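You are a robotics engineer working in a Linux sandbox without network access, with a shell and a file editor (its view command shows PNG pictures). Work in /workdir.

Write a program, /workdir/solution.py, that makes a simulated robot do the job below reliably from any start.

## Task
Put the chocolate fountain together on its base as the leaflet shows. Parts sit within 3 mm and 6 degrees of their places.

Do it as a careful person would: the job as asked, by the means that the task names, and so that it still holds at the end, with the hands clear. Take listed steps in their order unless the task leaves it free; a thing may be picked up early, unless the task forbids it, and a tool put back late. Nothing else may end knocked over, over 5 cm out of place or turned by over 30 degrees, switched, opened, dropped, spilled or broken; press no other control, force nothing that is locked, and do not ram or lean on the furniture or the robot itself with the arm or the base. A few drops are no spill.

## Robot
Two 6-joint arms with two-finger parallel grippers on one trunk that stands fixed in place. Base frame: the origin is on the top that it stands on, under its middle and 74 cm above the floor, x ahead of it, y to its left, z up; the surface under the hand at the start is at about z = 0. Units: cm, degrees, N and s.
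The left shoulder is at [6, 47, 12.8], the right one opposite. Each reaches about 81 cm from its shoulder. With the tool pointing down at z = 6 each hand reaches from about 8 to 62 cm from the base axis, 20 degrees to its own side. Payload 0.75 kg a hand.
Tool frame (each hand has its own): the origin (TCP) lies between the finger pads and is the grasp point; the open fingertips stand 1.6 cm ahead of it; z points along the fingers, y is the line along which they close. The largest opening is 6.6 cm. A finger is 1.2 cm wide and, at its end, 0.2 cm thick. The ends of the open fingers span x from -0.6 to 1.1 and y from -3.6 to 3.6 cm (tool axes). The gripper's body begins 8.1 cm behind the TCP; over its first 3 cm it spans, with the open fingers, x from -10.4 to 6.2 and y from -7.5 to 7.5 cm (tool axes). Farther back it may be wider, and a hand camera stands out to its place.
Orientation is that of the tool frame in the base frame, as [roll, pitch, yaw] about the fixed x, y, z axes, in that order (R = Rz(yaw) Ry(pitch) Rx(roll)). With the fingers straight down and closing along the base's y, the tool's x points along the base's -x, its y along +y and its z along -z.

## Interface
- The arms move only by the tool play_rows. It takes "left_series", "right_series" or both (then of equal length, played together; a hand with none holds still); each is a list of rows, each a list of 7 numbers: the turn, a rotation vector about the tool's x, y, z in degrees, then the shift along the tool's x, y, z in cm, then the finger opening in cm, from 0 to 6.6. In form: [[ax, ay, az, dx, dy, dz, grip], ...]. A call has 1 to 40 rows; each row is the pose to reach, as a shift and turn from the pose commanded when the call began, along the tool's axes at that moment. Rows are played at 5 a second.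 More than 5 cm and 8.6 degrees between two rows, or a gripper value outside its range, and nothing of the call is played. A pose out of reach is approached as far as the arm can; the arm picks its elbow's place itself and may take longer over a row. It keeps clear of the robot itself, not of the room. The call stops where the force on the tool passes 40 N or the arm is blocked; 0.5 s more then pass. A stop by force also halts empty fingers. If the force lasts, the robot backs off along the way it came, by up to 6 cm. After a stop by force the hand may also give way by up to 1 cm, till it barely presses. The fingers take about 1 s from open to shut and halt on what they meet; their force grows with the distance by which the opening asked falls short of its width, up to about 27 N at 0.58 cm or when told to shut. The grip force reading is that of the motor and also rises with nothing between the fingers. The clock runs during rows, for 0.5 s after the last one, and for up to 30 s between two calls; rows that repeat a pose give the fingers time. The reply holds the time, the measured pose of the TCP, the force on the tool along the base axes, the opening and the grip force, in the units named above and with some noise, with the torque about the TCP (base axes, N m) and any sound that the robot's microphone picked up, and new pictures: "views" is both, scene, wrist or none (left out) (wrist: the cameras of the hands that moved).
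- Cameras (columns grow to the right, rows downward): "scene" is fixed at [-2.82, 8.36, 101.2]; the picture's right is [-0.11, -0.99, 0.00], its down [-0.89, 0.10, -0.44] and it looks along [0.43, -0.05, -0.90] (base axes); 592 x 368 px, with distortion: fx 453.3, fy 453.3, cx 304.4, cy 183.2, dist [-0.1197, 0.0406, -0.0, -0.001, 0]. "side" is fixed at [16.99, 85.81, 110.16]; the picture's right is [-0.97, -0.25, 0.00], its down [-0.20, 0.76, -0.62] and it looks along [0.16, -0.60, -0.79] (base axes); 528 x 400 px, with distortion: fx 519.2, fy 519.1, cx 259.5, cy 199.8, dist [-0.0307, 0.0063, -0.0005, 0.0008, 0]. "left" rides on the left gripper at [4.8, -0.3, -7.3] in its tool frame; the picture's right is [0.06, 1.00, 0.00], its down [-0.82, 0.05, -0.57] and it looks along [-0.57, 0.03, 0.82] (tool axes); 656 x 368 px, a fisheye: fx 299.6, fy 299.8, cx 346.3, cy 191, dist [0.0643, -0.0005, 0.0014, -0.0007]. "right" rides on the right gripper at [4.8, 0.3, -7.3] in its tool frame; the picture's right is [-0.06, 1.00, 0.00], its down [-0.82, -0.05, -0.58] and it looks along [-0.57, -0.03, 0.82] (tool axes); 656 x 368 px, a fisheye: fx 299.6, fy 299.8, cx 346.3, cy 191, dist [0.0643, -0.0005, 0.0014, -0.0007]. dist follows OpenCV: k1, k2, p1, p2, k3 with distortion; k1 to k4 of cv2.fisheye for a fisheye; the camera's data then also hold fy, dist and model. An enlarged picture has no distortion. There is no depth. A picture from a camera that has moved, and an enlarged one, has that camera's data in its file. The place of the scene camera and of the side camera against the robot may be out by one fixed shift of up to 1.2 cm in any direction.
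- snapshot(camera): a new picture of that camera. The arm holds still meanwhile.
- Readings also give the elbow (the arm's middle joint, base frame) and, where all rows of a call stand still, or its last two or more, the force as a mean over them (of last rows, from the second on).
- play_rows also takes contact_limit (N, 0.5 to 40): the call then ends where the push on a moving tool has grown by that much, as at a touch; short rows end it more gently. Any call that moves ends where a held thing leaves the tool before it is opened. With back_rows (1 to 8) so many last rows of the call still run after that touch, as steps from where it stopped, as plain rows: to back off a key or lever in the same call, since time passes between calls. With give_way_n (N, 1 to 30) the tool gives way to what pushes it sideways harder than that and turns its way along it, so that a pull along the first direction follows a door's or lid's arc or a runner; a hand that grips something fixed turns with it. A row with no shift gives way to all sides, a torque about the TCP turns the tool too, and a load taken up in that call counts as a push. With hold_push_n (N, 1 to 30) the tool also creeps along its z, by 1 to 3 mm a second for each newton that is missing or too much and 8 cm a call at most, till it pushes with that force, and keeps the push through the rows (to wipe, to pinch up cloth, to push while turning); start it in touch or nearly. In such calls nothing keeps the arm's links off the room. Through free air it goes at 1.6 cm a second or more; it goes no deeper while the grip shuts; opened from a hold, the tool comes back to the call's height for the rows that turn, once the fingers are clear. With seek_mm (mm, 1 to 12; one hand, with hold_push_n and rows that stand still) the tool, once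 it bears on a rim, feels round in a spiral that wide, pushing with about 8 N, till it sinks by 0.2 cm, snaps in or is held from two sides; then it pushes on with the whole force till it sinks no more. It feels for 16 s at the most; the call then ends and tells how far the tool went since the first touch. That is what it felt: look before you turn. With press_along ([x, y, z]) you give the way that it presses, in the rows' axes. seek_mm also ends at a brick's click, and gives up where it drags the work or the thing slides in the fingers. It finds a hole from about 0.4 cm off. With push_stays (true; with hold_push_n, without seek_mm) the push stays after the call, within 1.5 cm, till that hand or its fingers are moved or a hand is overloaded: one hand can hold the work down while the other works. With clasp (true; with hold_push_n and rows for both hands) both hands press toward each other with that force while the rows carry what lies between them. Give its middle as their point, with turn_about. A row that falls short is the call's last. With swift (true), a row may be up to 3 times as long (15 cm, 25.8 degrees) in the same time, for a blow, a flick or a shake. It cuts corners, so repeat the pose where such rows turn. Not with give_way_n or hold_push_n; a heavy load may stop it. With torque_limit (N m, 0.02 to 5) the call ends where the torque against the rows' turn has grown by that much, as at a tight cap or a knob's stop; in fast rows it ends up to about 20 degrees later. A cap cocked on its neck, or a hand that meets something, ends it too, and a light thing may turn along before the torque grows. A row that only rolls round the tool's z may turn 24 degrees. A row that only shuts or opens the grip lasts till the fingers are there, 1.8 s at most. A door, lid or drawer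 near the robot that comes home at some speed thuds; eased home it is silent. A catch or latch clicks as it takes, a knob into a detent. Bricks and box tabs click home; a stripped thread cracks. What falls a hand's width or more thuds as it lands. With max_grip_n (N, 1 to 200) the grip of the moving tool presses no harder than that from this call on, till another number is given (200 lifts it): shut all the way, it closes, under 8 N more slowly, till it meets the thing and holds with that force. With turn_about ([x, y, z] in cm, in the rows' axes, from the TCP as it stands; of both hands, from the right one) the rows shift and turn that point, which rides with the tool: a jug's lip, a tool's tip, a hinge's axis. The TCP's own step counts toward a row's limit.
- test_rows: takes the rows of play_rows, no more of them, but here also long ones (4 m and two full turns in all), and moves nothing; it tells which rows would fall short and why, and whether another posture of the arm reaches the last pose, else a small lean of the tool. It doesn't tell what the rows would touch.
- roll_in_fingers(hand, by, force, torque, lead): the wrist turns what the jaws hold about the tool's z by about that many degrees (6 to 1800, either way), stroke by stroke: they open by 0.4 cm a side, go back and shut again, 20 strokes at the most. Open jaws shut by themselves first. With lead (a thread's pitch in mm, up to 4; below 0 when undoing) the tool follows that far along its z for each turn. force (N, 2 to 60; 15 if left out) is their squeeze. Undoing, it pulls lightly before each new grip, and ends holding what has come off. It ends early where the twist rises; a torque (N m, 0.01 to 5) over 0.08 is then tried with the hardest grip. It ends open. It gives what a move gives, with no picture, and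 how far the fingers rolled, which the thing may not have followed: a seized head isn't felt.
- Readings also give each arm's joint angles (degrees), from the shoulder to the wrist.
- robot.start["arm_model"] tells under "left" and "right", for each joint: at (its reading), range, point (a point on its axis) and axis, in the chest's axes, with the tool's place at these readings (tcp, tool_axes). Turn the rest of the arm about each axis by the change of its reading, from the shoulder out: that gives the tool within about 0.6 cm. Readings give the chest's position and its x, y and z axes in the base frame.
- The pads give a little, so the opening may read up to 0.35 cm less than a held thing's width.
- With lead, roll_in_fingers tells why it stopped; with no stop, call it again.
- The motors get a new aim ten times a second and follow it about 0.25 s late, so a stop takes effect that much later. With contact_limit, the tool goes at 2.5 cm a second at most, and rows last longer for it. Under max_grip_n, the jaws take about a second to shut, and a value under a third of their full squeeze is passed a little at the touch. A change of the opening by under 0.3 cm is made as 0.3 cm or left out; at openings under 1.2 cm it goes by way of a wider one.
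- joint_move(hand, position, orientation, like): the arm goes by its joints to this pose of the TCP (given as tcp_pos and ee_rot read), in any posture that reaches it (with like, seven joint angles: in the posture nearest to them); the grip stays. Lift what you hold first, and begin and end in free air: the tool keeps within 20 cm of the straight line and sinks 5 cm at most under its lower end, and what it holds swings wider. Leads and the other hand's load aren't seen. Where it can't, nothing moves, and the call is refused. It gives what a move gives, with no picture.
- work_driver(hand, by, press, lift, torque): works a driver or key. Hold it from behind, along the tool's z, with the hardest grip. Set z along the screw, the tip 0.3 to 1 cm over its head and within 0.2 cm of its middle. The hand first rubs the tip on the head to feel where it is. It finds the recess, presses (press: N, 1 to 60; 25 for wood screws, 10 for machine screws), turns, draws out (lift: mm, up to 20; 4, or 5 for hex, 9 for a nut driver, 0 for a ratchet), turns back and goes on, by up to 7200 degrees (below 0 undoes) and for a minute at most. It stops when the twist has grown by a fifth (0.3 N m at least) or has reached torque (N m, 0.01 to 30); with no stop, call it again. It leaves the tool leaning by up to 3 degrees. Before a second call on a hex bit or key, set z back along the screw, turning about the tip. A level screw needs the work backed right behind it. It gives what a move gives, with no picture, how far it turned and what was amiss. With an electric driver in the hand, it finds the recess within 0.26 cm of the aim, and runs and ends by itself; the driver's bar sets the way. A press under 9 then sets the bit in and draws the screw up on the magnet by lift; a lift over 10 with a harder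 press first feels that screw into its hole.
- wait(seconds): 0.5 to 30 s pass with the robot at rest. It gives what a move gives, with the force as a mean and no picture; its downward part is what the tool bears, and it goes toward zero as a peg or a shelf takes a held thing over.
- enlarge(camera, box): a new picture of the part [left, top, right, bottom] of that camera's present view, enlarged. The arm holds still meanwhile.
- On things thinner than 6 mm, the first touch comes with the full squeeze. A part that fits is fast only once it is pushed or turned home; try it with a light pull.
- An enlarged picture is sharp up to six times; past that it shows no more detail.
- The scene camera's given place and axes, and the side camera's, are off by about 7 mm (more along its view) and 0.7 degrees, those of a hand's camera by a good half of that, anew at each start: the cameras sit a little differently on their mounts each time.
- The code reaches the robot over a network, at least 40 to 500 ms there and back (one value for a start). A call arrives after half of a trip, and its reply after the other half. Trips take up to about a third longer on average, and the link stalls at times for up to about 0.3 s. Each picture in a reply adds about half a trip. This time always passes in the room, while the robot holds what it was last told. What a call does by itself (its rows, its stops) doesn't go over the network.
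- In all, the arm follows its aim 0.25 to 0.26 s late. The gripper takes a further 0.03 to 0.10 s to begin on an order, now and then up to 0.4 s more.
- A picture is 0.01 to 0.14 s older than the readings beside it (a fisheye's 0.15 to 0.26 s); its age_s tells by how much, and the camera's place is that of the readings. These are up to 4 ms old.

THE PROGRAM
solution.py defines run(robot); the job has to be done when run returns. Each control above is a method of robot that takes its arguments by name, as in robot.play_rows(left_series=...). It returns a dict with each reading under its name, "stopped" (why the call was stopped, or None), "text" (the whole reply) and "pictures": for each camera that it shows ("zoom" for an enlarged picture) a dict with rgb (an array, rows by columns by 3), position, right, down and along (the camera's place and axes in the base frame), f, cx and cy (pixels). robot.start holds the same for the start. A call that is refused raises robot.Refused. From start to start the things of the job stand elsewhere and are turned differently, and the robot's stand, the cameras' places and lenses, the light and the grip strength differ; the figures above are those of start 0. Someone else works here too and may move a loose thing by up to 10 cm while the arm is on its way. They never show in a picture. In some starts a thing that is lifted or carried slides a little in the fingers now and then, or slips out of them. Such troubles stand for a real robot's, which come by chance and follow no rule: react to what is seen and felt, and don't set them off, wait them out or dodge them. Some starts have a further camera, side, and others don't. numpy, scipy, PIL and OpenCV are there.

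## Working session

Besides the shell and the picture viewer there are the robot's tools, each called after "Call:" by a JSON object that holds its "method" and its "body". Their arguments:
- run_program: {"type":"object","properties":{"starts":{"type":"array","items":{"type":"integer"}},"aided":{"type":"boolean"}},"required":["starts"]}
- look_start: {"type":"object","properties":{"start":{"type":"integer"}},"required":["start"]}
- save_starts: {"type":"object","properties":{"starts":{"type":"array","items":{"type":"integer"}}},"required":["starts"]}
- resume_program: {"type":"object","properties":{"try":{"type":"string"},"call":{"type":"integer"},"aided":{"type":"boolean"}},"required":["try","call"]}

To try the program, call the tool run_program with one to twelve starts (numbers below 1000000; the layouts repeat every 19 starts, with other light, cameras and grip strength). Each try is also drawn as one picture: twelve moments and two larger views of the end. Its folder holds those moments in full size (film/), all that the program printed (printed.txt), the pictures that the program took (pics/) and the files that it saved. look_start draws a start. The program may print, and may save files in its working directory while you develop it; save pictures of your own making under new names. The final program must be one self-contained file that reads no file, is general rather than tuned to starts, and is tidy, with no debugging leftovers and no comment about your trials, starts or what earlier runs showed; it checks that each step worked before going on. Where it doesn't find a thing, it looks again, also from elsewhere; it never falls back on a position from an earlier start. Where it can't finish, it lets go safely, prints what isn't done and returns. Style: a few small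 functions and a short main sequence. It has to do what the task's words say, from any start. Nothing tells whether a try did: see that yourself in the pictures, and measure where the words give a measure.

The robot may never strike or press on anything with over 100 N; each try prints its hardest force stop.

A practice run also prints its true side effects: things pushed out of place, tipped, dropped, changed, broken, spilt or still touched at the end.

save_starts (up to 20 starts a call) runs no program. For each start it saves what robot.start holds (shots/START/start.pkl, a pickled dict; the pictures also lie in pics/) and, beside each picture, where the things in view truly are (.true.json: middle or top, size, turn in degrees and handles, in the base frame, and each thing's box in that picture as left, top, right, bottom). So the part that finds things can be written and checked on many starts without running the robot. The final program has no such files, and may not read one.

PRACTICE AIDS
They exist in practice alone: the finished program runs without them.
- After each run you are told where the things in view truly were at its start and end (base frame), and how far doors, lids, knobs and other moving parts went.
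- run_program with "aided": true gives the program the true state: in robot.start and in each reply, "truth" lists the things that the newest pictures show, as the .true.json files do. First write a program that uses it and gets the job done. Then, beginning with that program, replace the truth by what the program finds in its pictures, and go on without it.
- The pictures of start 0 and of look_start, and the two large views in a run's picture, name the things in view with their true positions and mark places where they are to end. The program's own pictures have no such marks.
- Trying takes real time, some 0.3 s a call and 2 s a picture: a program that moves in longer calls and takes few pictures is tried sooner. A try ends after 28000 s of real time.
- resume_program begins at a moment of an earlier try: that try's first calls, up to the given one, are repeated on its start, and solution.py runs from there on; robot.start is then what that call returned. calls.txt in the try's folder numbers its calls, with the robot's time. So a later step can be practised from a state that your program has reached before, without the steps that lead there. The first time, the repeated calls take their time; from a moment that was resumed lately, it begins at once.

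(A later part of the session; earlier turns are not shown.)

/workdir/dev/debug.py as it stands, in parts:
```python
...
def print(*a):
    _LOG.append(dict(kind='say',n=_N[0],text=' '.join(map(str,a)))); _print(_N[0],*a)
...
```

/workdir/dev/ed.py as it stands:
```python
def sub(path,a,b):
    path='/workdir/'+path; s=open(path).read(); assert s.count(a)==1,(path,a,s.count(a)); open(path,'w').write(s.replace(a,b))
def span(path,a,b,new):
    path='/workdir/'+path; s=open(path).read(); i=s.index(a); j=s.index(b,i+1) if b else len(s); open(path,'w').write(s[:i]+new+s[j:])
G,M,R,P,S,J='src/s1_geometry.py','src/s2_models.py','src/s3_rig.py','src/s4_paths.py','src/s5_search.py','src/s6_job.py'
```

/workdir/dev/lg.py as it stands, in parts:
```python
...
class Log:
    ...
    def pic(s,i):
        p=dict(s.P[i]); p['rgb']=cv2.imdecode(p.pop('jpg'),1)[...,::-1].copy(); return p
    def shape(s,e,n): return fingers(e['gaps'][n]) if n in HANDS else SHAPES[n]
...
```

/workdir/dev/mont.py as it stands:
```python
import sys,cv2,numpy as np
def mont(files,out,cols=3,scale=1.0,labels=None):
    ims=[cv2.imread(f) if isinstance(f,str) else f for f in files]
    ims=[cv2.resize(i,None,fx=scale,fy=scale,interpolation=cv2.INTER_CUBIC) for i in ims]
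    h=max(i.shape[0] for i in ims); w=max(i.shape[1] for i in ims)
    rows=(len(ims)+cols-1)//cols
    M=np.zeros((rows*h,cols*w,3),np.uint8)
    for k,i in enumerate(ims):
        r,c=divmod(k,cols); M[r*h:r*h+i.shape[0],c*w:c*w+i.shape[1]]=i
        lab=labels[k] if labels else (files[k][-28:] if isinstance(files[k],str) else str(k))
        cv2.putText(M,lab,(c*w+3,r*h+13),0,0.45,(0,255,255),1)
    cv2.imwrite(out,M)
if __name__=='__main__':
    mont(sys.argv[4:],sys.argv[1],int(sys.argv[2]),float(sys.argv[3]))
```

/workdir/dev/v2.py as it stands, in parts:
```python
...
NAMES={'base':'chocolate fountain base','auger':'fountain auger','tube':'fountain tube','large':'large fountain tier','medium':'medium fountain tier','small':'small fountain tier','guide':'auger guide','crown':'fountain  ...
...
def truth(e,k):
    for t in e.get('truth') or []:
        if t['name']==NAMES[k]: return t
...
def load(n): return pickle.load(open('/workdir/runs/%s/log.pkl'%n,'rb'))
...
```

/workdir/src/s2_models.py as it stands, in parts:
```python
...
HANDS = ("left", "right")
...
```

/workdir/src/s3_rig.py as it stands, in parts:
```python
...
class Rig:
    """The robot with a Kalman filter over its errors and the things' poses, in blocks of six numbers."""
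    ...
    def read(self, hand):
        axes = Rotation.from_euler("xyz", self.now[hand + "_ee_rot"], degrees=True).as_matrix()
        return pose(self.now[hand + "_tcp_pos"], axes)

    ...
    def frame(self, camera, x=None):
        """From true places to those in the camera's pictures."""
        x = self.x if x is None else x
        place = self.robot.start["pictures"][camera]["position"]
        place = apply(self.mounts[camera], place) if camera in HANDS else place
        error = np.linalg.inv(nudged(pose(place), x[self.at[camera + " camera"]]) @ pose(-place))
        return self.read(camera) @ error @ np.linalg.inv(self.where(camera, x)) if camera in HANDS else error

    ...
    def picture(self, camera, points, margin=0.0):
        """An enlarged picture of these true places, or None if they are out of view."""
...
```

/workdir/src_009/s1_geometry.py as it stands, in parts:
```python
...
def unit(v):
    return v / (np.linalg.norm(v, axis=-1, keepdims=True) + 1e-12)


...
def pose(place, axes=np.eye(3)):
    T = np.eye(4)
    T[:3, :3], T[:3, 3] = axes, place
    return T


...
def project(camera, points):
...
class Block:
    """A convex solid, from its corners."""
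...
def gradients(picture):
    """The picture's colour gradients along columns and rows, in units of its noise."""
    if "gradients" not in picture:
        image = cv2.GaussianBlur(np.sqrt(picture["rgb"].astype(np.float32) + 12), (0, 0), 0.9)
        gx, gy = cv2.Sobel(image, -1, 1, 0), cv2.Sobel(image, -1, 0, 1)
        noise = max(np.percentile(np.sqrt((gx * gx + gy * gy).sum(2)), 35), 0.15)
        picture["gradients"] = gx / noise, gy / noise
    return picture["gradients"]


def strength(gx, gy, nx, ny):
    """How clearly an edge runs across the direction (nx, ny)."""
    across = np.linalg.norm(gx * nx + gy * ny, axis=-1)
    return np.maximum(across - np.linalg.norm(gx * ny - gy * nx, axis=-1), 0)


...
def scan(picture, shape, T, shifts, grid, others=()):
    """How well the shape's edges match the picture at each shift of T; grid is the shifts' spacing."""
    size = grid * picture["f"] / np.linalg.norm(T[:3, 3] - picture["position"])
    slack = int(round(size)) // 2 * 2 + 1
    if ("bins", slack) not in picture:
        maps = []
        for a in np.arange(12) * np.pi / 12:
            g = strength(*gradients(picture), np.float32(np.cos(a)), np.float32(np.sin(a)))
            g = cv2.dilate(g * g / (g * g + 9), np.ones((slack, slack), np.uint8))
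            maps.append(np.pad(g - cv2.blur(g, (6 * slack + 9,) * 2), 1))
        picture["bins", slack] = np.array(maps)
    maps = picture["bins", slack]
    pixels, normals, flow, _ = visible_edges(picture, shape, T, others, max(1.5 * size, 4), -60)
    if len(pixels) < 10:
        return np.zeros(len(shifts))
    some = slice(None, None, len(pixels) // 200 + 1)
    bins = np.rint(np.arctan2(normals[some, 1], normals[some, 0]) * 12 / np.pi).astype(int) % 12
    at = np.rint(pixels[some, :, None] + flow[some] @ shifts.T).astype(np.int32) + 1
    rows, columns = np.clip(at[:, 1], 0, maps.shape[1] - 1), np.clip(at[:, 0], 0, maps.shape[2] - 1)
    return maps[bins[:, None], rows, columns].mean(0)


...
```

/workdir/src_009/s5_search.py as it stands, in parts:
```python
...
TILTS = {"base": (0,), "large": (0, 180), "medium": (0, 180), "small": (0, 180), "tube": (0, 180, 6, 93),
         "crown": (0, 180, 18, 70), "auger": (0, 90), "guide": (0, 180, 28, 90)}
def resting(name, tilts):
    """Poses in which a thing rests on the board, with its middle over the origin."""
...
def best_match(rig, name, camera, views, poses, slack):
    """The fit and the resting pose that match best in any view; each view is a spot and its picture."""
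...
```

```bash
cd /workdir/dev && python3 lg.py 010_start9 132 165 call,say,see | cut -c1-200; echo; python3 lg.py 010_start11 208 226 call,say,see | cut -c1-200; echo;  python3 lg.py 010_start12 280 290 call,say | cut -c1-220; echo;  python3 lg.py 010_start7 284 292 call,say | cut -c1-220
```

```text
132  see left  auger  ok (0.65) 0.65 n512  m1   d[0.05 -0.11 0.08][-0.2 -0.2 -0.5] err[-0.45 0.58 0.06] tilt 0.1/0
132  see left  pin    NO  0.00 n0    m0   d[0.00 0.00 0.00][0.0 0.0 0.0] 
133 L stock/park/travel/move r19 c[-47.08 -6.14 20.72] p[25.66 57.19 26.88] F[-2 -1 -2] g4.58  
134 R stock/park/travel/move r27 c[-20.91 37.50 20.42] p[25.42 -56.83 27.43] F[-2 1 -2] g6.59  
135  see scene base   ok  0.91 n423  m1   d[0.12 0.01 0.60][0.1 0.1 0.0] err[-0.49 0.53 0.05] tilt 0.1/0
136  see scene large  ok  0.80 n290  m0   d[-0.09 0.11 -0.31][0.0 -0.0 0.0] err[-0.65 0.46 -0.28] tilt 0.2/0
137  see scene medium ok  0.83 n261  m0   d[-0.09 -0.08 -0.28][-0.0 -0.0 0.0] err[-0.35 0.51 -0.29] tilt 0.5/0
138  see scene small  ok  0.86 n219  m0   d[-0.05 -0.09 -0.33][-0.0 0.0 -0.0] err[-0.38 0.60 -0.34] tilt 0.3/0
139  see scene tube   ok (0.66) 0.66 n409  m0   d[-0.01 -0.03 -0.10][-0.0 -0.0 -0.0] err[-0.42 0.63 -0.00] tilt 0.2/0
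140  see scene crown  ok  0.86 n248  m0   d[-0.12 -0.05 -0.33][0.1 0.0 -0.0] err[-0.33 0.48 0.05] tilt 0.3/0
141  see scene guide  ok (0.54) 0.54 n109  m1   d[-0.14 0.06 -0.55][-0.1 0.3 -0.4] err[-0.55 0.50 -0.16] tilt 0.6/0
142 R mount/pick/travel/move r27 c[-46.45 11.87 -4.65] p[46.06 -17.19 13.16] F[-4 -1 -0] g6.30  
143  see right tube   ok (0.57) 0.56 n404  m3   d[0.11 0.37 0.05][0.4 -0.1 0.1] err[-0.27 0.72 -0.05] tilt 0.2/0
144 R mount/pick/travel/move r2  c[-0.25 0.33 2.54] p[45.88 -16.75 14.39] F[-0 0 -2] g6.30  
145  see right tube   ok (0.59) 0.59 n457  m1   d[0.01 0.12 -0.04][-0.1 -0.0 0.0] err[-0.24 0.75 -0.07] tilt 0.2/0
146 R mount/pick/move        r6  c[0.42 5.52 -4.04] p[46.76 -12.10 12.79] F[-10 -8 14] g6.30  
147  see right tube   ok (0.67) 0.67 n416  m0   d[-0.00 0.07 0.01][-0.0 0.0 0.0] err[-0.22 0.76 -0.07] tilt 0.2/0
148 R mount/pick/move        r6  c[-0.59 3.47 -2.55] p[47.41 -10.98 12.91] F[-7 -5 6] g6.09  stopped in row 6 (right hand): the force on the tool passed 
148 >>> Trouble with the tube: the arm met something.
149 R stock/park/travel/move r28 c[1.97 23.04 48.80] p[25.50 -57.15 27.50] F[-2 1 -2] g6.30  
150  see scene base   ok  0.91 n432  m1   d[0.12 0.02 0.56][0.1 0.0 0.0] err[-0.40 0.62 0.03] tilt 0.0/0
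151  see scene large  ok  0.81 n292  m0   d[-0.06 0.07 -0.20][-0.0 -0.0 -0.0] err[-0.87 0.51 -0.30] tilt 0.2/0
152  see scene medium ok  0.83 n260  m0   d[-0.07 -0.06 -0.23][-0.0 -0.0 0.0] err[-0.08 0.52 -0.41] tilt 0.5/0
153  see scene small  ok  0.86 n219  m0   d[-0.04 -0.06 -0.24][0.0 -0.0 0.0] err[-0.12 0.72 -0.46] tilt 0.4/0
154  see scene tube   ok (0.66) 0.66 n409  m0   d[-0.02 -0.02 -0.11][0.0 0.0 0.0] err[-0.23 0.76 -0.08] tilt 0.2/0
155  see scene crown  ok  0.86 n248  m0   d[-0.09 -0.04 -0.26][0.0 0.0 0.0] err[-0.15 0.45 -0.07] tilt 0.2/0
156  see scene guide  ok (0.54) 0.52 n109  m0   d[-0.11 0.04 -0.43][-0.0 0.1 -0.0] err[-0.59 0.56 -0.30] tilt 0.5/0
157 R mount/pick/travel/move r27 c[-46.88 11.93 -5.17] p[46.45 -17.02 12.95] F[-4 -2 2] g6.30  
158  see right tube   ok (0.58) 0.58 n405  m0   d[0.03 0.10 0.03][0.1 -0.0 -0.0] err[-0.21 0.77 -0.08] tilt 0.2/0
159 R mount/pick/travel/move r2  c[-0.85 0.13 2.27] p[46.01 -16.67 14.30] F[4 2 -1] g6.30  
160  see right tube   ok (0.61) 0.61 n458  m0   d[-0.02 0.03 -0.02][-0.1 0.0 0.0] err[-0.21 0.78 -0.08] tilt 0.1/0
161 R mount/pick/move        r6  c[0.75 5.58 -3.51] p[46.65 -12.24 12.78] F[-10 -9 14] g6.30  
162  see right tube   ok (0.68) 0.68 n419  m0   d[0.04 0.03 0.01][0.1 -0.0 -0.0] err[-0.20 0.78 -0.08] tilt 0.1/0
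163 R mount/pick/move        r6  c[-0.52 3.61 -2.60] p[47.42 -10.54 13.06] F[-9 -8 12] g6.07  stopped in row 6 (right hand): the force on the tool passed 
163 >>> Trouble with the tube: the arm met something.
164 R stock/park/travel/move r28 c[1.65 23.24 49.12] p[25.95 -57.27 27.56] F[-2 2 -2] g6.30  
165  see scene base   ok  0.91 n432  m1   d[0.12 0.02 0.55][0.1 0.0 0.0] err[-0.38 0.63 0.03] tilt 0.0/0

208 L mount/pick/travel/move r12 c[-7.50 -14.41 -27.96] p[12.87 33.94 12.66] F[-0 2 -0] g6.61  
209  see left  large  ok (0.53) 0.54 n397  m5   d[0.21 -0.26 -0.17][0.1 -0.0 -0.3] err[-0.73 0.53 -0.17] tilt 0.4/0
210 L mount/pick/travel/move r2  c[-0.11 -1.40 0.17] p[12.66 32.71 12.81] F[-0 2 -0] g6.61  
211  see left  large  ok (0.55) 0.56 n431  m0   d[0.02 0.02 -0.03][0.2 0.1 -0.0] err[-0.72 0.52 -0.18] tilt 0.4/0
212 L mount/pick/move        r6  c[3.83 1.27 -4.87] p[15.66 33.45 8.38] F[-0 -1 1] g6.61  
213  see left  large  ok (0.50) 0.50 n401  m1   d[-0.00 -0.11 -0.01][-0.0 -0.0 -0.1] err[-0.73 0.50 -0.21] tilt 0.4/0
214 L mount/pick/move        r5  c[2.32 0.75 -2.68] p[15.74 33.48 8.31] F[-0 -0 3] g6.61  
215 L mount/pick/settle/move r6  c[2.87 0.90 -3.40] p[15.75 33.56 8.25] F[-1 -1 2] g6.61  
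216 L mount/pick/settle/move r6  c[2.86 0.81 -3.35] p[15.75 33.58 8.23] F[0 -1 1] g6.61  
217 L mount/pick/settle/move r6  c[2.85 0.79 -3.33] p[15.75 33.60 8.22] F[-0 -1 1] g6.61  
218 L mount/pick/settle/move r6  c[2.85 0.78 -3.32] p[15.76 33.60 8.21] F[-1 -1 1] g6.61  
219 L mount/pick/settle/move r6  c[2.84 0.76 -3.31] p[15.75 33.63 8.20] F[1 -1 0] g6.61  
220 L mount/pick/settle/move r6  c[2.85 0.73 -3.30] p[15.75 33.65 8.20] F[0 -1 1] g6.61  
221 L mount/pick/settle/move r6  c[2.85 0.72 -3.29] p[15.75 33.66 8.19] F[-0 -1 0] g6.61  
222 L mount/pick/settle/move r6  c[2.84 0.70 -3.28] p[15.75 33.67 8.18] F[-0 -0 1] g6.61  
223 L mount/pick/set_grip    r2  c[0.00 0.00 0.00] p[15.80 33.62 8.18] F[0 -0 1] g0.00  
223 >>> Trouble with the large: the fingers did not close on it properly.
224 L mount/recover/set_grip r2  c[0.00 0.00 0.00] p[15.85 33.65 8.17] F[-0 1 1] g6.61  
225 L mount/recover/move     r21 c[-6.33 15.23 24.16] p[15.84 33.68 8.33] F[-1 -2 -1] g6.61  
226 L stock/park/travel/move r11 c[10.31 25.78 20.64] p[15.83 33.70 8.33] F[1 -2 -1] g6.61  

280 L mount/pick/settle/move r2  c[0.05 -0.62 -0.62] p[29.02 -19.11 4.78] F[-3 6 0] g6.60  
281 L mount/pick/set_grip    r2  c[0.00 0.00 0.00] p[29.04 -19.16 4.77] F[-2 7 0] g4.26  
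282 L mount/pick/move        r10 c[-0.37 -0.32 4.87] p[29.11 -19.18 7.38] F[2 -6 -2] g4.26 med[-14.17 -31.13 -2.41] t0.6 
284 R lace/watch/travel/move r25 c[-46.75 -15.29 -8.79] p[35.70 -7.93 30.47] F[-2 -2 -2] g6.60  
286 L ount/place/travel/move r21 c[-5.67 10.84 36.10] p[26.29 -10.55 21.17] F[1 0 -2] g4.26 med[-14.69 -21.56 11.38] t7.2 stopped in row 14 (left hand): the arm was blocked (hand on 
286 >>> Trouble with the medium: the arm met something.
287 L r/withdraw/travel/move r10 c[4.58 -9.79 -12.83] p[29.26 -19.48 7.43] F[-1 4 1] g4.26 med[-14.03 -31.47 -2.33] t0.5 
289 R lace/watch/travel/move r2  c[-0.83 -1.33 2.02] p[34.87 -8.49 32.34] F[5 4 2] g6.60  

284 R mount/pick/set_grip    r2  c[0.00 0.00 0.00] p[27.88 -25.75 4.85] F[0 2 -0] g4.30  
285 R mount/pick/move        r7  c[0.26 0.15 3.40] p[27.87 -25.91 7.77] F[2 1 -3] g4.30 med[-35.70 6.44 -2.32] t0.4 
287 L lace/watch/travel/move r28 c[-34.71 11.58 -0.43] p[38.97 22.80 29.35] F[-3 1 -2] g6.58  
289 R ount/place/travel/move r13 c[1.16 -0.24 22.73] p[27.79 -25.87 8.14] F[-0 -1 -0] g0.00 med[-35.64 6.47 -1.86] t0.6 stopped in row 1 (right hand): the held thing left the tool;
289 >>> Trouble with the medium: it slipped out of the fingers.
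290 R mount/recover/set_grip r2  c[0.00 0.00 0.00] p[27.88 -25.81 8.24] F[1 -0 0] g6.54  
291 R mount/recover/move     r6  c[-4.45 -0.95 5.84] p[23.14 -27.41 13.33] F[1 1 -3] g6.54  
292 L stock/park/travel/move r28 c[-13.38 -31.30 13.43] p[25.09 56.73 27.77] F[-1 -1 -2] g6.58  
```

```bash
cd /workdir/dev && python3 - <<'E'
from lg import *
def show(run,ns):
    g=Log(run)
    for e in g.L:
        if e['kind']=='call' and e['n'] in ns:
            h=[k for k in e['args'] if k.endswith('series')][0][:-7]
            t=e['text']; print(run,e['n'],e['stopped'],'|',[l for l in t.split('\n') if not l.startswith(('left_','right_','clock','chest'))][:4],e[h+'_joint angles'],e[h+'_elbow'],e[h+'_ee_rot'])
    return g
g=show('010_start11',(212,214,215,225,226)); show('010_start12',(282,286)); show('010_start9',(146,148))
print(g.d['start']['arm_model']['left']['range'])
E
cat > mem.py <<'E'
import resource,sys
print(open('s1.py').read())
E
python3 mem.py | head -50
```

```text
010_start11 212 None | ["left hand out of reach, approached as far as the arm can: row 5 (row 5: the arm would meet the robot's body; short by 0.4 cm and 0.0 degrees)", "left joints allow a turn about the tool's z of: [300.0, -50.0]"] [93.1, -26.1, 0.0, 151.4, -30.7, 69.1, 125.1] [6.4, 54.81, 42.39] [-179.8, 30.5, -162.7]
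010_start11 214 None | ["left hand out of reach, approached as far as the arm can: row 1 (row 1: the arm would meet the robot's body; short by 0.7 cm and 0.0 degrees)", "left joints allow a turn about the tool's z of: [300.0, -50.0]"] [92.8, -26.1, 0.0, 151.5, -30.8, 68.9, 125.0] [6.4, 54.81, 42.39] [-179.8, 30.6, -162.7]
010_start11 215 None | ["left hand out of reach, approached as far as the arm can: row 1 (row 1: the arm would meet the robot's body; short by 0.8 cm and 0.0 degrees)", "left joints allow a turn about the tool's z of: [300.0, -50.0]"] [92.8, -26.1, 0.0, 151.7, -30.8, 68.9, 125.0] [6.4, 54.81, 42.39] [180.0, 30.6, -162.8]
010_start11 225 None | ["left hand out of reach, approached as far as the arm can: row 1 (row 1: the arm would meet the robot's body; short by 0.8 cm and 1.0 degrees)", "left joints allow a turn about the tool's z of: [140.0, -50.0]"] [92.7, -26.6, 0.0, 151.9, -30.9, 69.0, 124.4] [6.38, 55.1, 42.3] [-180.0, 30.6, -163.3]
010_start11 226 None | ["left hand out of reach, approached as far as the arm can: row 1 (row 1: the arm would meet the robot's body; short by 2.6 cm and 3.0 degrees)", "left joints allow a turn about the tool's z of: [140.0, -50.0]"] [92.7, -26.7, 0.0, 151.9, -30.9, 69.0, 124.4] [6.38, 55.1, 42.3] [-180.0, 30.6, -163.2]
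010_start12 282 None | ["left joints allow a turn about the tool's z of: [200.0, -150.0]"] [71.9, 50.7, 0.0, 49.5, -12.0, 37.7, 23.0] [14.4, 21.32, 27.21] [-174.7, 43.0, 126.6]
010_start12 286 stopped in row 14 (left hand): the arm was blocked (hand on the other arm); the commanded pose is now the measured one | ["left joints allow a turn about the tool's z of: [190.0, -150.0]", 'stops so far: 1', 'stopped in row 14 (left hand): the arm was blocked (hand on the other arm); the commanded pose is now the measured one'] [72.0, 27.7, 0.0, 61.3, -7.5, 55.1, 17.0] [11.89, 28.7, 36.6] [-176.8, 36.5, 123.8]
010_start9 146 None | ["right joints allow a turn about the tool's z of: [280.0, -60.0]"] [23.8, 25.0, 0.0, 95.3, 70.1, 57.0, -114.9] [22.5, -39.71, 37.5] [-168.9, 57.9, -75.6]
010_start9 148 stopped in row 6 (right hand): the force on the tool passed its limit at 45 N (the readings are from after the stop); the commanded pose is now the measured one | ["right joints allow a turn about the tool's z of: [290.0, -60.0]", 'stops so far: 1, the hardest at 45 N', 'stopped in row 6 (right hand): the force on the tool passed its limit at 45 N (the readings are from after the stop); the commanded pose is now the measured one'] [25.0, 25.9, 0.0, 93.9, 71.3, 55.0, -113.6] [22.81, -39.2, 37.21] [-168.8, 58.5, -77.2]
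[[-175.0, 175.0], [-104.0, 70.0], [0.0, 0.0], [2.0, 178.0], [-175.0, 175.0], [-105.0, 126.0], [-175.0, 175.0]]
"""offline search test on the tiles of run 007"""
from lg import *
import time
for s in (0,12,17):
    g=Log('007_start%d'%s); st=pickle.load(open(f'/workdir/shots/{s}/start.pkl','rb'))
    class R: start=st
    rig=Rig(R); es=[e for e in g.L if e['kind']=='call' and e['call']=='enlarge'][:3]; rig.now.update({k:v for k,v in es[0].items() if k.startswith(('left','right'))})
    pics=[g.pic(e['pic']) for e in es]; print([p['rgb'].shape for p in pics],[round(p['f']) for p in pics])
    th={}
    for e in g.L:
        if e['kind']=='call' and e['n']<16:
            for t in e['truth'] or []: th[t['name']]=t
    def best(spot): return min(pics,key=lambda p:np.linalg.norm(project(p,spot)-np.array(p['rgb'].shape[1::-1])/2))
    views=[(sp,best(sp)) for sp in SPOTS]
    for name in TILTS:
        t0=time.time(); f,T=best_match(rig,name,'scene',views,resting(name,TILTS[name][:2]),10.5); t=th[NAMES[name]]
        print(s,name,'%.2f n%d'%(f.score,f.count),apply(f.T,UP*t['size'][2]/2)-t['centre'],'tilt %.0f/%d'%(between(f.T[:3,2],UP),t['tilt']),'%.1fs'%(time.time()-t0),end='')
        rig.put(name,None,f.T,rest_doubt(name,T))
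        f,T=best_match(rig,name,'scene',views,resting(name,TILTS[name][:2]),10.5); print('  | runner-up %.2f n%d'%(f.score,f.count),f.T[:3,3].round(0))
```

```bash
cd /workdir && python3 dev/mont.py view/c4_a.png 3 1 shots/9/pics/000_scene.png shots/9/pics/000_side.png shots/10/pics/000_scene.png shots/10/pics/000_side.png shots/11/pics/000_scene.png shots/11/pics/000_side.png; ls shots/9/pics; ls runs/010_start9/film
```

```text
000_left.json
000_left.png
000_left.true.json
000_right.json
000_right.png
000_right.true.json
000_scene.json
000_scene.png
000_scene.true.json
000_side.json
000_side.png
000_side.true.json
00_0s.png
01_33s.png
02_81s.png
03_123s.png
04_156s.png
05_196s.png
06_230s.png
07_289s.png
08_342s.png
09_425s.png
10_514s.png
11_640s.png
```

View /workdir/view/c4_a.png

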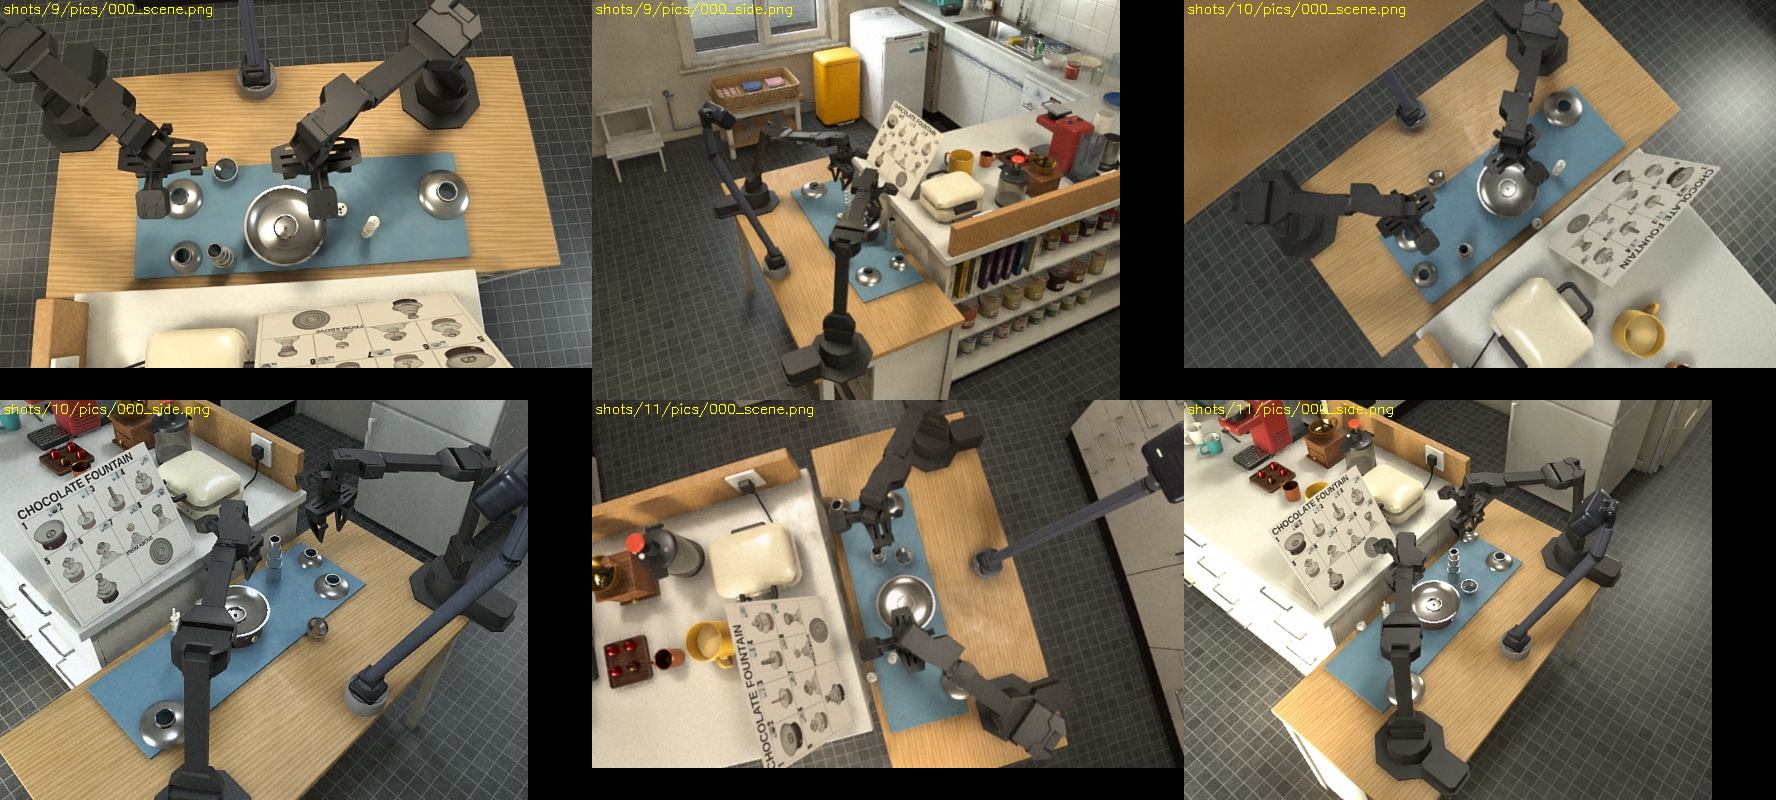

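```bash
cd /workdir/dev && cat > scanlogs.py <<'E'
from lg import *
for d in sorted(sum([glob.glob('/workdir/runs/%s*/log.pkl'%r) for r in sys.argv[1:]],[])):
    g=Log(d); last={}; touched=set(); out=[]; oor=[]
    for e in g.L:
        if e['kind']!='call': continue
        if 'out of reach' in e['text']: oor.append((e['n'],e['stack'].split('/')[-3],e['text'].split('(row')[1].split(':',1)[1].split(')')[0][:70]))
        touched|={n for n,p in e['parent'].items() if p in HANDS}
        for n in NAMES:
            t=truth(e,n) if e.get('truth') else None
            if t is None: continue
            if n in last and n not in touched and np.linalg.norm(t['centre']-last[n])>0.35: out.append((e['n'],n,(t['centre']-last[n]).round(1).tolist(),e['stack'].split('/')[2]))
            last[n]=t['centre']
    print(d.split('/')[-2],'moved',out,'oor',len(oor),oor[:3])
E
python3 scanlogs.py 008 009 010 | cut -c1-420
cat > mem.py <<'E'
from lg import *
import resource
def rss(): return resource.getrusage(resource.RUSAGE_SELF).ru_maxrss//1024
g=Log('010_start2'); st=pickle.load(open('/workdir/shots/2/start.pkl','rb'))
class R: start=st
rig=Rig(R); m=[e for e in g.L if e['kind']=='match'][0]; views=[(s,g.pic(i)) for s,i in m['views']]; g.P=None;print(rss(),len(views),[v[1]['rgb'].shape[:2] for v in views][:4])
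for name in TILTS:
    best_match(rig,name,'scene',views,resting(name,TILTS[name][:2]),10.5); print(name,rss(),[k for k in views[5][1] if not isinstance(k,str)])
E
python3 mem.py
```

```text
148 18 [(373, 592), (373, 592), (373, 592), (373, 592)]
base 457 [('bins', 5)]
large 471 [('bins', 5)]
medium 474 [('bins', 5)]
small 474 [('bins', 5)]
tube 523 [('bins', 5)]
crown 523 [('bins', 5)]
auger 578 [('bins', 5)]
guide 578 [('bins', 5)]Traceback (most recent call last):
  File "/workdir/dev/scanlogs.py", line 11, in <module>
    if n in last and n not in touched and np.linalg.norm(t['centre']-last[n])>0.35: out.append((e['n'],n,(t['centre']-last[n]).round(1).tolist(),e['stack'].split('/')[2]))
                                                         ~~~~~~~~~~~^~~~~~~~
TypeError: unsupported operand type(s) for -: 'list' and 'list'
```

```bash
cd /workdir/dev && python3 - <<'E'
from ed import *
sub(G,"""            maps.append(np.pad(g - cv2.blur(g, (6 * slack + 9,) * 2), 1))
        picture["bins", slack] = np.array(maps)
""","""            maps.append(np.pad(100 * (g - cv2.blur(g, (6 * slack + 9,) * 2)), 1).astype(np.int8))
        picture["bins", slack] = np.array(maps)
        del picture["gradients"]
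""")
sub(G,"return maps[bins[:, None], rows, columns].mean(0)","return maps[bins[:, None], rows, columns].mean(0) / 100")
E
python3 mem.py | tail -2; sed -i "s/np.linalg.norm(t\['centre'\]-last\[n\])/np.linalg.norm(np.array(t['centre'])-last[n])/; s/(t\['centre'\]-last\[n\]).round/(np.array(t['centre'])-last[n]).round/" scanlogs.py; python3 scanlogs.py 008 009 010 | cut -c1-420
```

```text
auger 328 [('bins', 5)]
guide 328 [('bins', 5)]
008_start0 moved [(142, 'guide', [-2.6, 7.8, 0.0], 'put_back')] oor 0 []
008_start12 moved [] oor 0 []
008_start13 moved [] oor 0 []
008_start2 moved [] oor 0 []
009_start0 moved [(389, 'small', [-2.0, 1.1, 0.0], 'set_grip')] oor 0 []
009_start1 moved [] oor 0 []
009_start3 moved [(143, 'tube', [-0.1, 0.4, 0.1], 'set_grip')] oor 0 []
009_start4 moved [] oor 0 []
009_start5 moved [] oor 0 []
009_start6 moved [] oor 0 []
010_start10 moved [] oor 0 []
010_start11 moved [] oor 106 [(212, 'mount', " the arm would meet the robot's body; short by 0.4 cm and 0.0 degrees"), (214, 'mount', " the arm would meet the robot's body; short by 0.7 cm and 0.0 degrees"), (215, 'pick', " the arm would meet the robot's body; short by 0.8 cm and 0.0 degrees")]
010_start12 moved [(412, 'guide', [-0.5, 5.3, 0.0], 'move')] oor 0 []
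010_start13 moved [] oor 0 []
010_start2 moved [] oor 0 []
010_start7 moved [] oor 0 []
010_start9 moved [] oor 0 []
```

```bash
cd /workdir/dev && python3 lg.py 010_start12 404 422 call,say,see | cut -c1-170; python3 - <<'E'
from lg import *
g=Log('010_start12')
for e in g.L:
    if e['kind']=='call' and 400<e['n']<420 and e.get('truth'):
        t=truth(e,'guide'); print(e['n'],e['call'],e['clock'],t and t['centre'])
E
```

```text
404 R stock/park/travel/move r21 c[-40.50 -16.67 46.83] p[25.48 -56.97 26.70] F[-1 1 -2] g6.16  
405  see scene base   ok  0.93 n328  m1   d[-0.22 -0.07 0.54][0.0 0.0 0.0] err[-0.49 0.22 0.04] tilt 0.2/0
406  see scene crown  ok  0.86 n211  m0   d[0.00 -0.00 -0.01][0.0 -0.0 -0.0] err[-0.46 0.30 -0.13] tilt 0.4/0
407  see scene guide  ok (0.65) 0.64 n84   m0   d[0.06 0.05 -0.17][0.1 -0.0 0.0] err[-0.11 0.34 -0.54] tilt 0.8/0
408 L mount/pick/travel/move r22 c[-21.86 -10.35 -18.08] p[32.70 32.82 10.60] F[-2 1 -0] g5.36  
409  see left  guide  ok  0.81 n183  m5   d[-0.19 -0.27 0.43][0.4 0.8 -1.1] err[-0.24 0.23 -0.14] tilt 0.1/0
410 L mount/pick/travel/move r2  c[0.44 -0.76 2.70] p[33.55 32.23 12.73] F[1 0 -2] g5.36  
411  see left  guide  ok  0.81 n169  m1   d[0.04 0.01 -0.02][0.2 0.1 0.7] err[-0.24 0.23 -0.15] tilt 0.2/0
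412 L mount/pick/move        r6  c[0.05 -1.98 -7.11] p[33.95 29.38 6.69] F[-0 1 1] g5.36  
413  see left  guide  NO (0.10) 0.03 n213  m0   d[0.04 0.00 0.04][-0.0 -0.0 0.3] err[0.26 -5.07 -0.15] tilt 0.2/0
414  see left  guide  JOLT(0.00) 0.85 n133  m4   d[-1.00 5.23 -0.20][0.4 0.1 0.0] err[-0.29 0.21 -0.09] tilt 0.5/0
415 L mount/pick/move        r6  c[0.36 4.22 -2.14] p[33.94 33.23 4.35] F[-1 0 0] g5.36  
416 L mount/pick/settle/move r3  c[-0.08 -0.49 -0.91] p[34.00 32.92 3.51] F[1 1 1] g5.36  
417 L mount/pick/settle/move r2  c[-0.00 -0.15 0.15] p[33.86 32.72 3.38] F[2 1 0] g5.36  
418 L mount/pick/settle/move r2  c[0.24 0.07 0.46] p[33.90 32.81 3.48] F[2 -1 -2] g5.36  
419 L mount/pick/set_grip    r2  c[0.00 0.00 0.00] p[33.86 32.77 3.51] F[2 0 0] g3.02  
420 L mount/pick/move        r7  c[0.01 -0.37 3.41] p[33.83 32.71 6.68] F[-0 -0 -3] g3.04 gui[3.80 18.00 -2.00] t0.7 
421  see left  guide  ok  0.69 n187  m1   d[-0.03 -0.11 0.08][-0.3 -0.0 0.0] err[-0.24 0.14 -0.03] tilt 0.4/1
422 R lace/watch/travel/move r23 c[-54.57 -6.40 -15.26] p[31.14 0.04 30.09] F[-2 -4 -2] g6.16  
401 enlarge 656.5 [34.7, 27.3, 1.9]
402 play_rows 664.8 [34.7, 27.3, 1.9]
403 play_rows 666.4 [34.7, 27.3, 1.9]
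404 play_rows 671.4 [34.7, 27.3, 1.9]
405 enlarge 671.4 [34.7, 27.3, 1.9]
406 enlarge 671.4 [34.7, 27.3, 1.9]
407 enlarge 671.4 [34.7, 27.3, 1.9]
408 play_rows 679.0 [34.7, 27.3, 1.9]
409 enlarge 679.0 [34.7, 27.3, 1.9]
410 play_rows 681.5 [34.7, 27.3, 1.9]
411 enlarge 681.5 [34.7, 27.3, 1.9]
412 play_rows 684.1 [34.2, 32.6, 1.9]
413 enlarge 684.1 [34.2, 32.6, 1.9]
414 enlarge 684.1 [34.2, 32.6, 1.9]
415 play_rows 689.3 [34.2, 32.6, 1.9]
416 play_rows 690.6 [34.2, 32.6, 1.9]
417 play_rows 691.8 [34.2, 32.6, 1.9]
418 play_rows 693.0 [34.2, 32.6, 1.9]
419 play_rows 694.6 [34.1, 32.5, 1.9]
```

```bash
cd /workdir && python3 dev/mont.py view/c4_b.png 2 1 shots/9/pics/000_left.png shots/9/pics/000_right.png shots/11/pics/000_left.png shots/11/pics/000_right.png; python3 -c "
import json
for s in (9,11):
  for t in json.load(open('/workdir/shots/%d/pics/000_side.true.json'%s)): print(s,{k:t[k] for k in t if k in('name','centre','middle','size','top')}) if 'fountain' not in t['name'] else 0
" | cut -c1-150
```

```text
Traceback (most recent call last):
  File "<string>", line 4, in <module>
    for t in json.load(open('/workdir/shots/%d/pics/000_side.true.json'%s)): print(s,{k:t[k] for k in t if k in('name','centre','middle','size','top')}) if 'fountain' not in t['name'] else 0
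                                                                                                                                                                              ~^^^^^^^^
TypeError: string indices must be integers, not 'str'
```

View /workdir/view/c4_b.png

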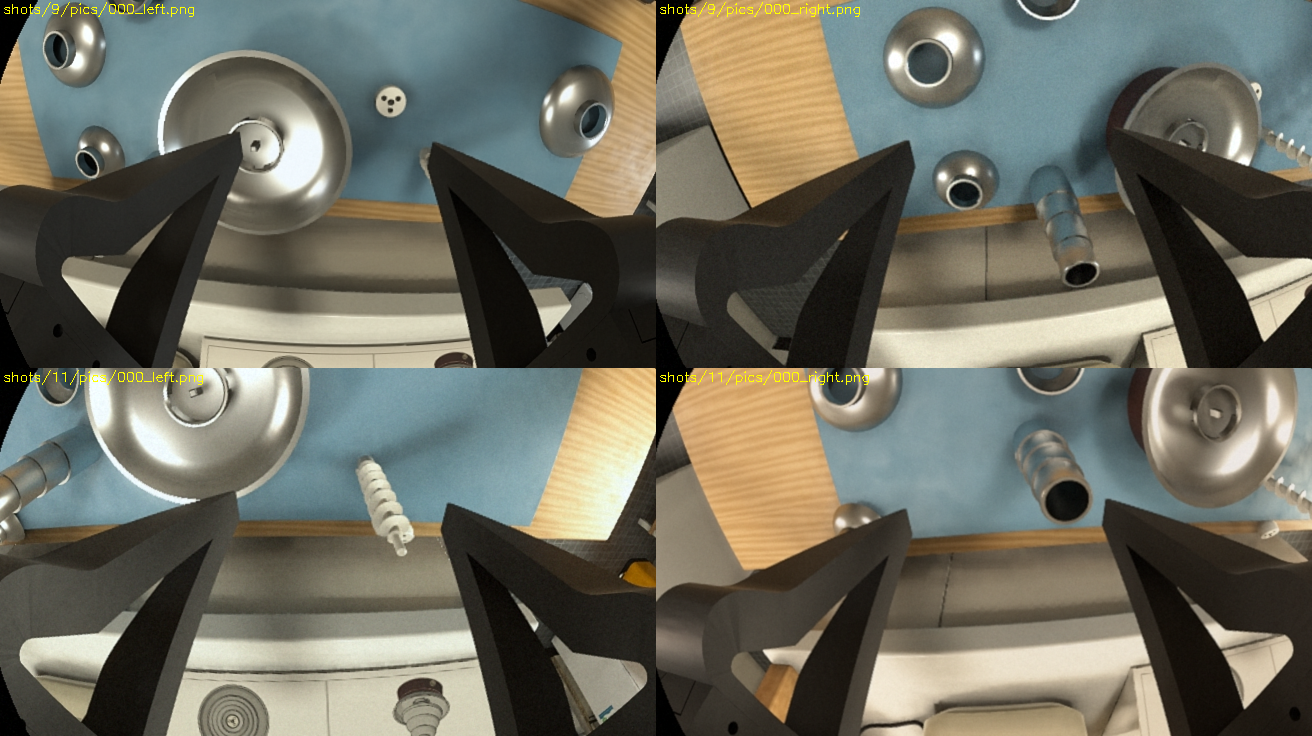

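```bash
cd /workdir/dev && cat > k1.py <<'E'
from lg import *
import json
def line_score(p,x,z,ys):
    pts=np.stack(np.broadcast_arrays(x[:,None,None],ys[None,None,:],z[None,:,None]),-1)
    a=project(p,pts); n=unit(project(p,pts+[0,.1,0])-a)[...,::-1]*[1,-1]
    m=a.reshape(-1,len(ys),2).astype(np.float32); n=n.reshape(-1,len(ys),2)
    gx,gy=(cv2.remap(g,m,None,cv2.INTER_LINEAR) for g in gradients(p))
    g=strength(gx,gy,n[...,:1],n[...,1:]); return (g*g/(g*g+9)).mean(1).reshape(len(x),len(z))
if __name__=='__main__':
    H={'fixed':0,'hand':0}; dx=np.arange(-24,-8,.1); z=np.arange(-2,20,.1)
    for s in range(19):
        st=pickle.load(open(f'/workdir/shots/{s}/start.pkl','rb')); th=[t for c in ('scene','side') for t in json.load(open(f'/workdir/shots/{s}/pics/000_{c}.true.json'))['things']]
        w=[t for t in th if t['name'].startswith('waffle iron lid')][0]['centre']; b=[t for t in th if 'board' in t['name']][0]['centre']; print(s,w,b,end=' | ')
        for c,p in st['pictures'].items(): H['hand' if c in HANDS else 'fixed']+=line_score(p,w[0]+dx,z,np.arange(-20,30,1.))
    im=np.hstack([cv2.applyColorMap(np.uint8(255*(h-h.min())/np.ptp(h)).T[::-1],cv2.COLORMAP_JET) for h in H.values()]); im=cv2.resize(im,None,fx=3,fy=3)
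    cv2.imwrite('/workdir/view/c4_c.png',im)
    from scipy.ndimage import maximum_filter
    for k,h in H.items(): print(k,sorted([(round(h[i,j],1),round(dx[i],1),round(z[j],1)) for i,j in zip(*np.nonzero(h==maximum_filter(h,15)))])[::-1][:6])
E
python3 k1.py 2>&1 | sed 's/np.float64//g; s/np.float32//g'
```

```text
0 [72.0, -9.9, 24.2] [36.4, 8.8, 1.2] | Traceback (most recent call last):
  File "/workdir/dev/k1.py", line 14, in <module>
    for c,p in st['pictures'].items(): H['hand' if c in HANDS else 'fixed']+=line_score(p,w[0]+dx,z,np.arange(-20,30,1.))
                                                                             ~~~~~~~~~~^^^^^^^^^^^^^^^^^^^^^^^^^^^^^^^^^^
  File "/workdir/dev/k1.py", line 7, in line_score
    gx,gy=(cv2.remap(g,m,None,cv2.INTER_LINEAR) for g in gradients(p))
    ^^^^^
  File "/workdir/dev/k1.py", line 7, in <genexpr>
    gx,gy=(cv2.remap(g,m,None,cv2.INTER_LINEAR) for g in gradients(p))
           ~~~~~~~~~^^^^^^^^^^^^^^^^^^^^^^^^^^^
cv2.error: OpenCV(4.12.0) /io/opencv/modules/imgproc/src/imgwarp.cpp:1713: error: (-215:Assertion failed) dst.cols < SHRT_MAX && dst.rows < SHRT_MAX && src.cols < SHRT_MAX && src.rows < SHRT_MAX in function 'remap'
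```

View /workdir/view/c4_c.png

```text
The path /workdir/view/c4_c.png does not exist. Please provide a valid path.
```

```bash
cd /workdir/dev && sed -i 's/dx=np.arange(-24,-8,.1); z=np.arange(-2,20,.1)/dx=np.arange(-24,-10,.1); z=np.arange(-2,20,.1)/' k1.py && python3 k1.py 2>&1 | sed 's/np.float64//g; s/np.float32//g'
```

```text
0 [72.0, -9.9, 24.2] [36.4, 8.8, 1.2] | 1 [72.0, -9.9, 24.2] [36.5, 8.9, 1.2] | 2 [72.0, -9.9, 24.2] [33.5, 9.8, 1.2] | 3 [72.0, -9.9, 24.2] [36.4, 6.4, 1.2] | 4 [72.0, -14.9, 24.2] [35.6, 4.6, 1.2] | 5 [72.0, -9.8, 24.2] [36.5, 9.0, 1.2] | 6 [67.0, -9.9, 24.2] [31.5, 9.0, 1.2] | 7 [72.0, -9.9, 24.2] [36.9, 8.0, 1.2] | 8 [72.0, -14.9, 24.2] [35.0, 0.0, 1.2] | 9 [72.0, -9.9, 24.2] [36.0, 8.8, 1.2] | 10 [72.0, -9.9, 24.2] [36.5, 7.7, 1.2] | 11 [67.0, -14.9, 24.2] [31.6, 5.5, 1.2] | 12 [72.0, -9.9, 24.2] [34.3, 14.2, 1.2] | 13 [67.0, -9.9, 24.2] [30.2, 5.2, 1.2] | 14 [67.0, -14.8, 24.2] [32.2, 0.6, 1.2] | 15 [67.0, -14.9, 24.2] [30.8, 3.5, 1.2] | 16 [72.0, -9.9, 24.2] [36.2, 8.3, 1.2] | 17 [72.0, -9.9, 24.2] [35.5, 4.1, 1.2] | Traceback (most recent call last):
  File "/workdir/dev/k1.py", line 13, in <module>
    w=[t for t in th if t['name'].startswith('waffle iron lid')][0]['centre']; b=[t for t in th if 'board' in t['name']][0]['centre']; print(s,w,b,end=' | ')
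      ~~~~~~~~~~~~~~~~~~~~~~~~~~~~~~~~~~~~~~~~~~~~~~~~~~~~~~~~~~^^^
IndexError: list index out of range
```

View /workdir/view/c4_c.png

```text
The path /workdir/view/c4_c.png does not exist. Please provide a valid path.
```

```bash
cd /workdir/dev && sed -i 's/for s in range(19)/for s in range(18)/; s/; print(s,w,b,end=. | .)//' k1.py && python3 k1.py 2>&1 | sed 's/np.float64//g; s/np.float32//g' && ls ../view/c4_c.png
```

```text
fixed [((19.5), (-18.7), (13.4)), ((19.2), (-19.0), (15.6)), ((13.1), (-16.4), (8.7)), ((12.0), (-19.1), (-2.0)), ((11.5), (-23.1), (6.1)), ((11.2), (-11.5), (2.9))]
hand [((10.2), (-10.6), (10.9)), ((9.9), (-10.1), (6.9)), ((9.5), (-12.7), (5.4)), ((9.0), (-10.2), (5.1)), ((9.0), (-19.3), (12.0)), ((8.9), (-10.4), (12.4))]
../view/c4_c.png
```

View /workdir/view/c4_c.png

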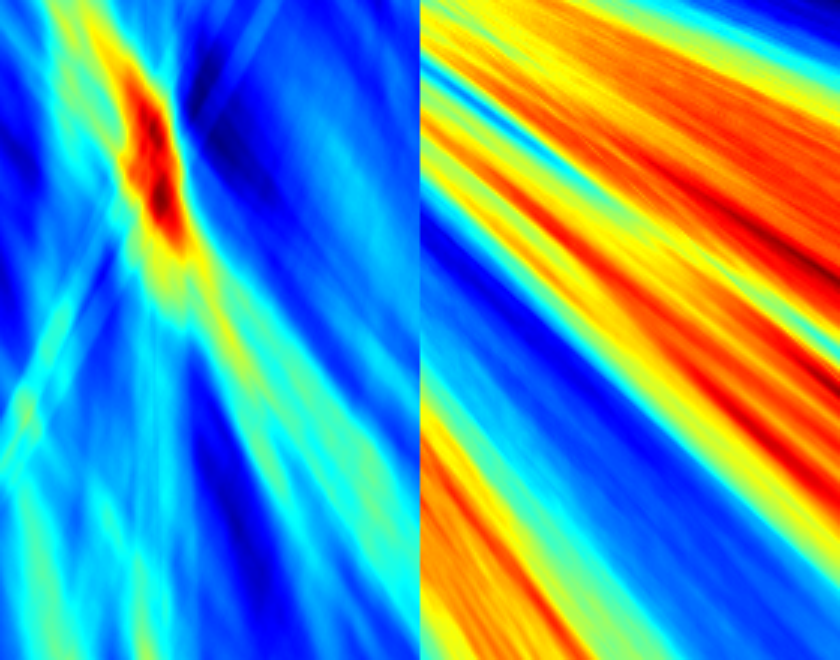

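```bash
cd /workdir/dev && cat > k2.py <<'E'
from lg import *
import json
LEDGE=Block(list(product((0,0.1),(-25,25),(13,16))))
for d in sorted(glob.glob('/workdir/runs/009*/log.pkl')+glob.glob('/workdir/runs/010*/log.pkl')):
    s=int(d.split('start')[1].split('/')[0]); g=Log(d); st=pickle.load(open(f'/workdir/shots/{s}/start.pkl','rb'))
    class R: start=st
    rig=Rig(R); e=[e for e in g.L if e['kind']=='call' and 'calibrate' in e['stack']][-1]; rig.x=e['x'].copy()
    for h in HANDS: rig.x[rig.at[h+' play']]=0
    b=e['state']['base'][:3,3]; w=[t for c in ('scene','side') for t in json.load(open(f'/workdir/shots/{s}/pics/000_{c}.true.json'))['things'] if t['name'].startswith('waffle iron lid')][0]['centre'][0]-19
    xs=b[0]+np.arange(9,24,.3); S={c:np.array([scan(p,LEDGE,rig.frame(c)@pose([x,5,0]),np.zeros((1,3)),0.5)[0] for x in xs]) for c,p in st['pictures'].items()}
    S['all']=S['scene']+S['left']+S['right']
    def top(v): i=np.argmax(v); return '%+.1f(%.2f/%.2f)'%(xs[i]-w,v[i],v[abs(xs-xs[i])>1.5].max())
    print(s,w,' '.join(c+top(v) for c,v in S.items()))
E
python3 k2.py
```

```text
0 53.0 scene-0.7(0.23/0.06) right-1.6(0.32/0.21) left-1.3(0.28/0.20) side-0.1(0.42/0.13) all-1.3(0.70/0.37)
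1 53.0 scene-0.1(0.40/0.24) right-2.2(0.25/0.10) left-2.2(0.29/0.13) side-0.4(0.36/0.13) all-1.9(0.47/0.32)
3 53.0 scene-0.0(0.40/0.19) right-1.8(0.37/0.18) left-1.8(0.32/0.19) side-0.6(0.31/0.07) all-1.8(0.63/0.28)
4 53.0 scene-0.3(0.43/0.19) right-2.1(0.27/0.13) left-2.1(0.43/0.21) side-0.0(0.28/0.14) all-2.1(0.81/0.25)
5 53.0 scene+0.1(0.42/0.31) right-1.4(0.36/0.16) left-1.4(0.23/0.17) side+0.1(0.19/0.14) all-0.8(0.71/0.12)
6 48.0 scene-0.0(0.26/0.07) right-1.2(0.28/0.17) left-1.5(0.24/0.21) side-3.6(0.16/0.09) all-0.9(0.69/0.25)
10 53.0 scene+0.5(0.43/0.37) right-1.9(0.30/0.15) left-1.9(0.30/0.22) side+0.5(0.22/0.09) all-2.5(0.60/0.20)
11 48.0 scene+0.1(0.44/0.37) right-1.7(0.20/0.10) left-2.0(0.32/0.27) side-1.7(0.29/0.14) all-5.0(0.48/0.45)
12 53.0 scene-1.1(0.22/0.09) right-1.7(0.28/0.17) left-1.7(0.30/0.28) side-1.4(0.34/0.15) all-1.4(0.72/0.40)
13 48.0 scene-1.0(0.18/0.05) right-1.6(0.23/0.11) left-1.6(0.23/0.17) side-0.7(0.18/0.05) all-1.6(0.60/0.18)
2 53.0 scene-0.3(0.30/0.10) right-1.2(0.29/0.16) left-1.5(0.28/0.19) side+2.1(0.29/0.16) all-0.9(0.72/0.31)
7 53.0 scene-0.6(0.41/0.21) right-1.8(0.29/0.11) left-2.1(0.24/0.13) side-0.0(0.24/0.07) all-1.8(0.68/0.23)
9 53.0 scene-0.5(0.53/0.32) right-1.7(0.31/0.19) left-1.7(0.36/0.22) side-0.8(0.17/0.12) all-1.4(0.51/0.34)
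```

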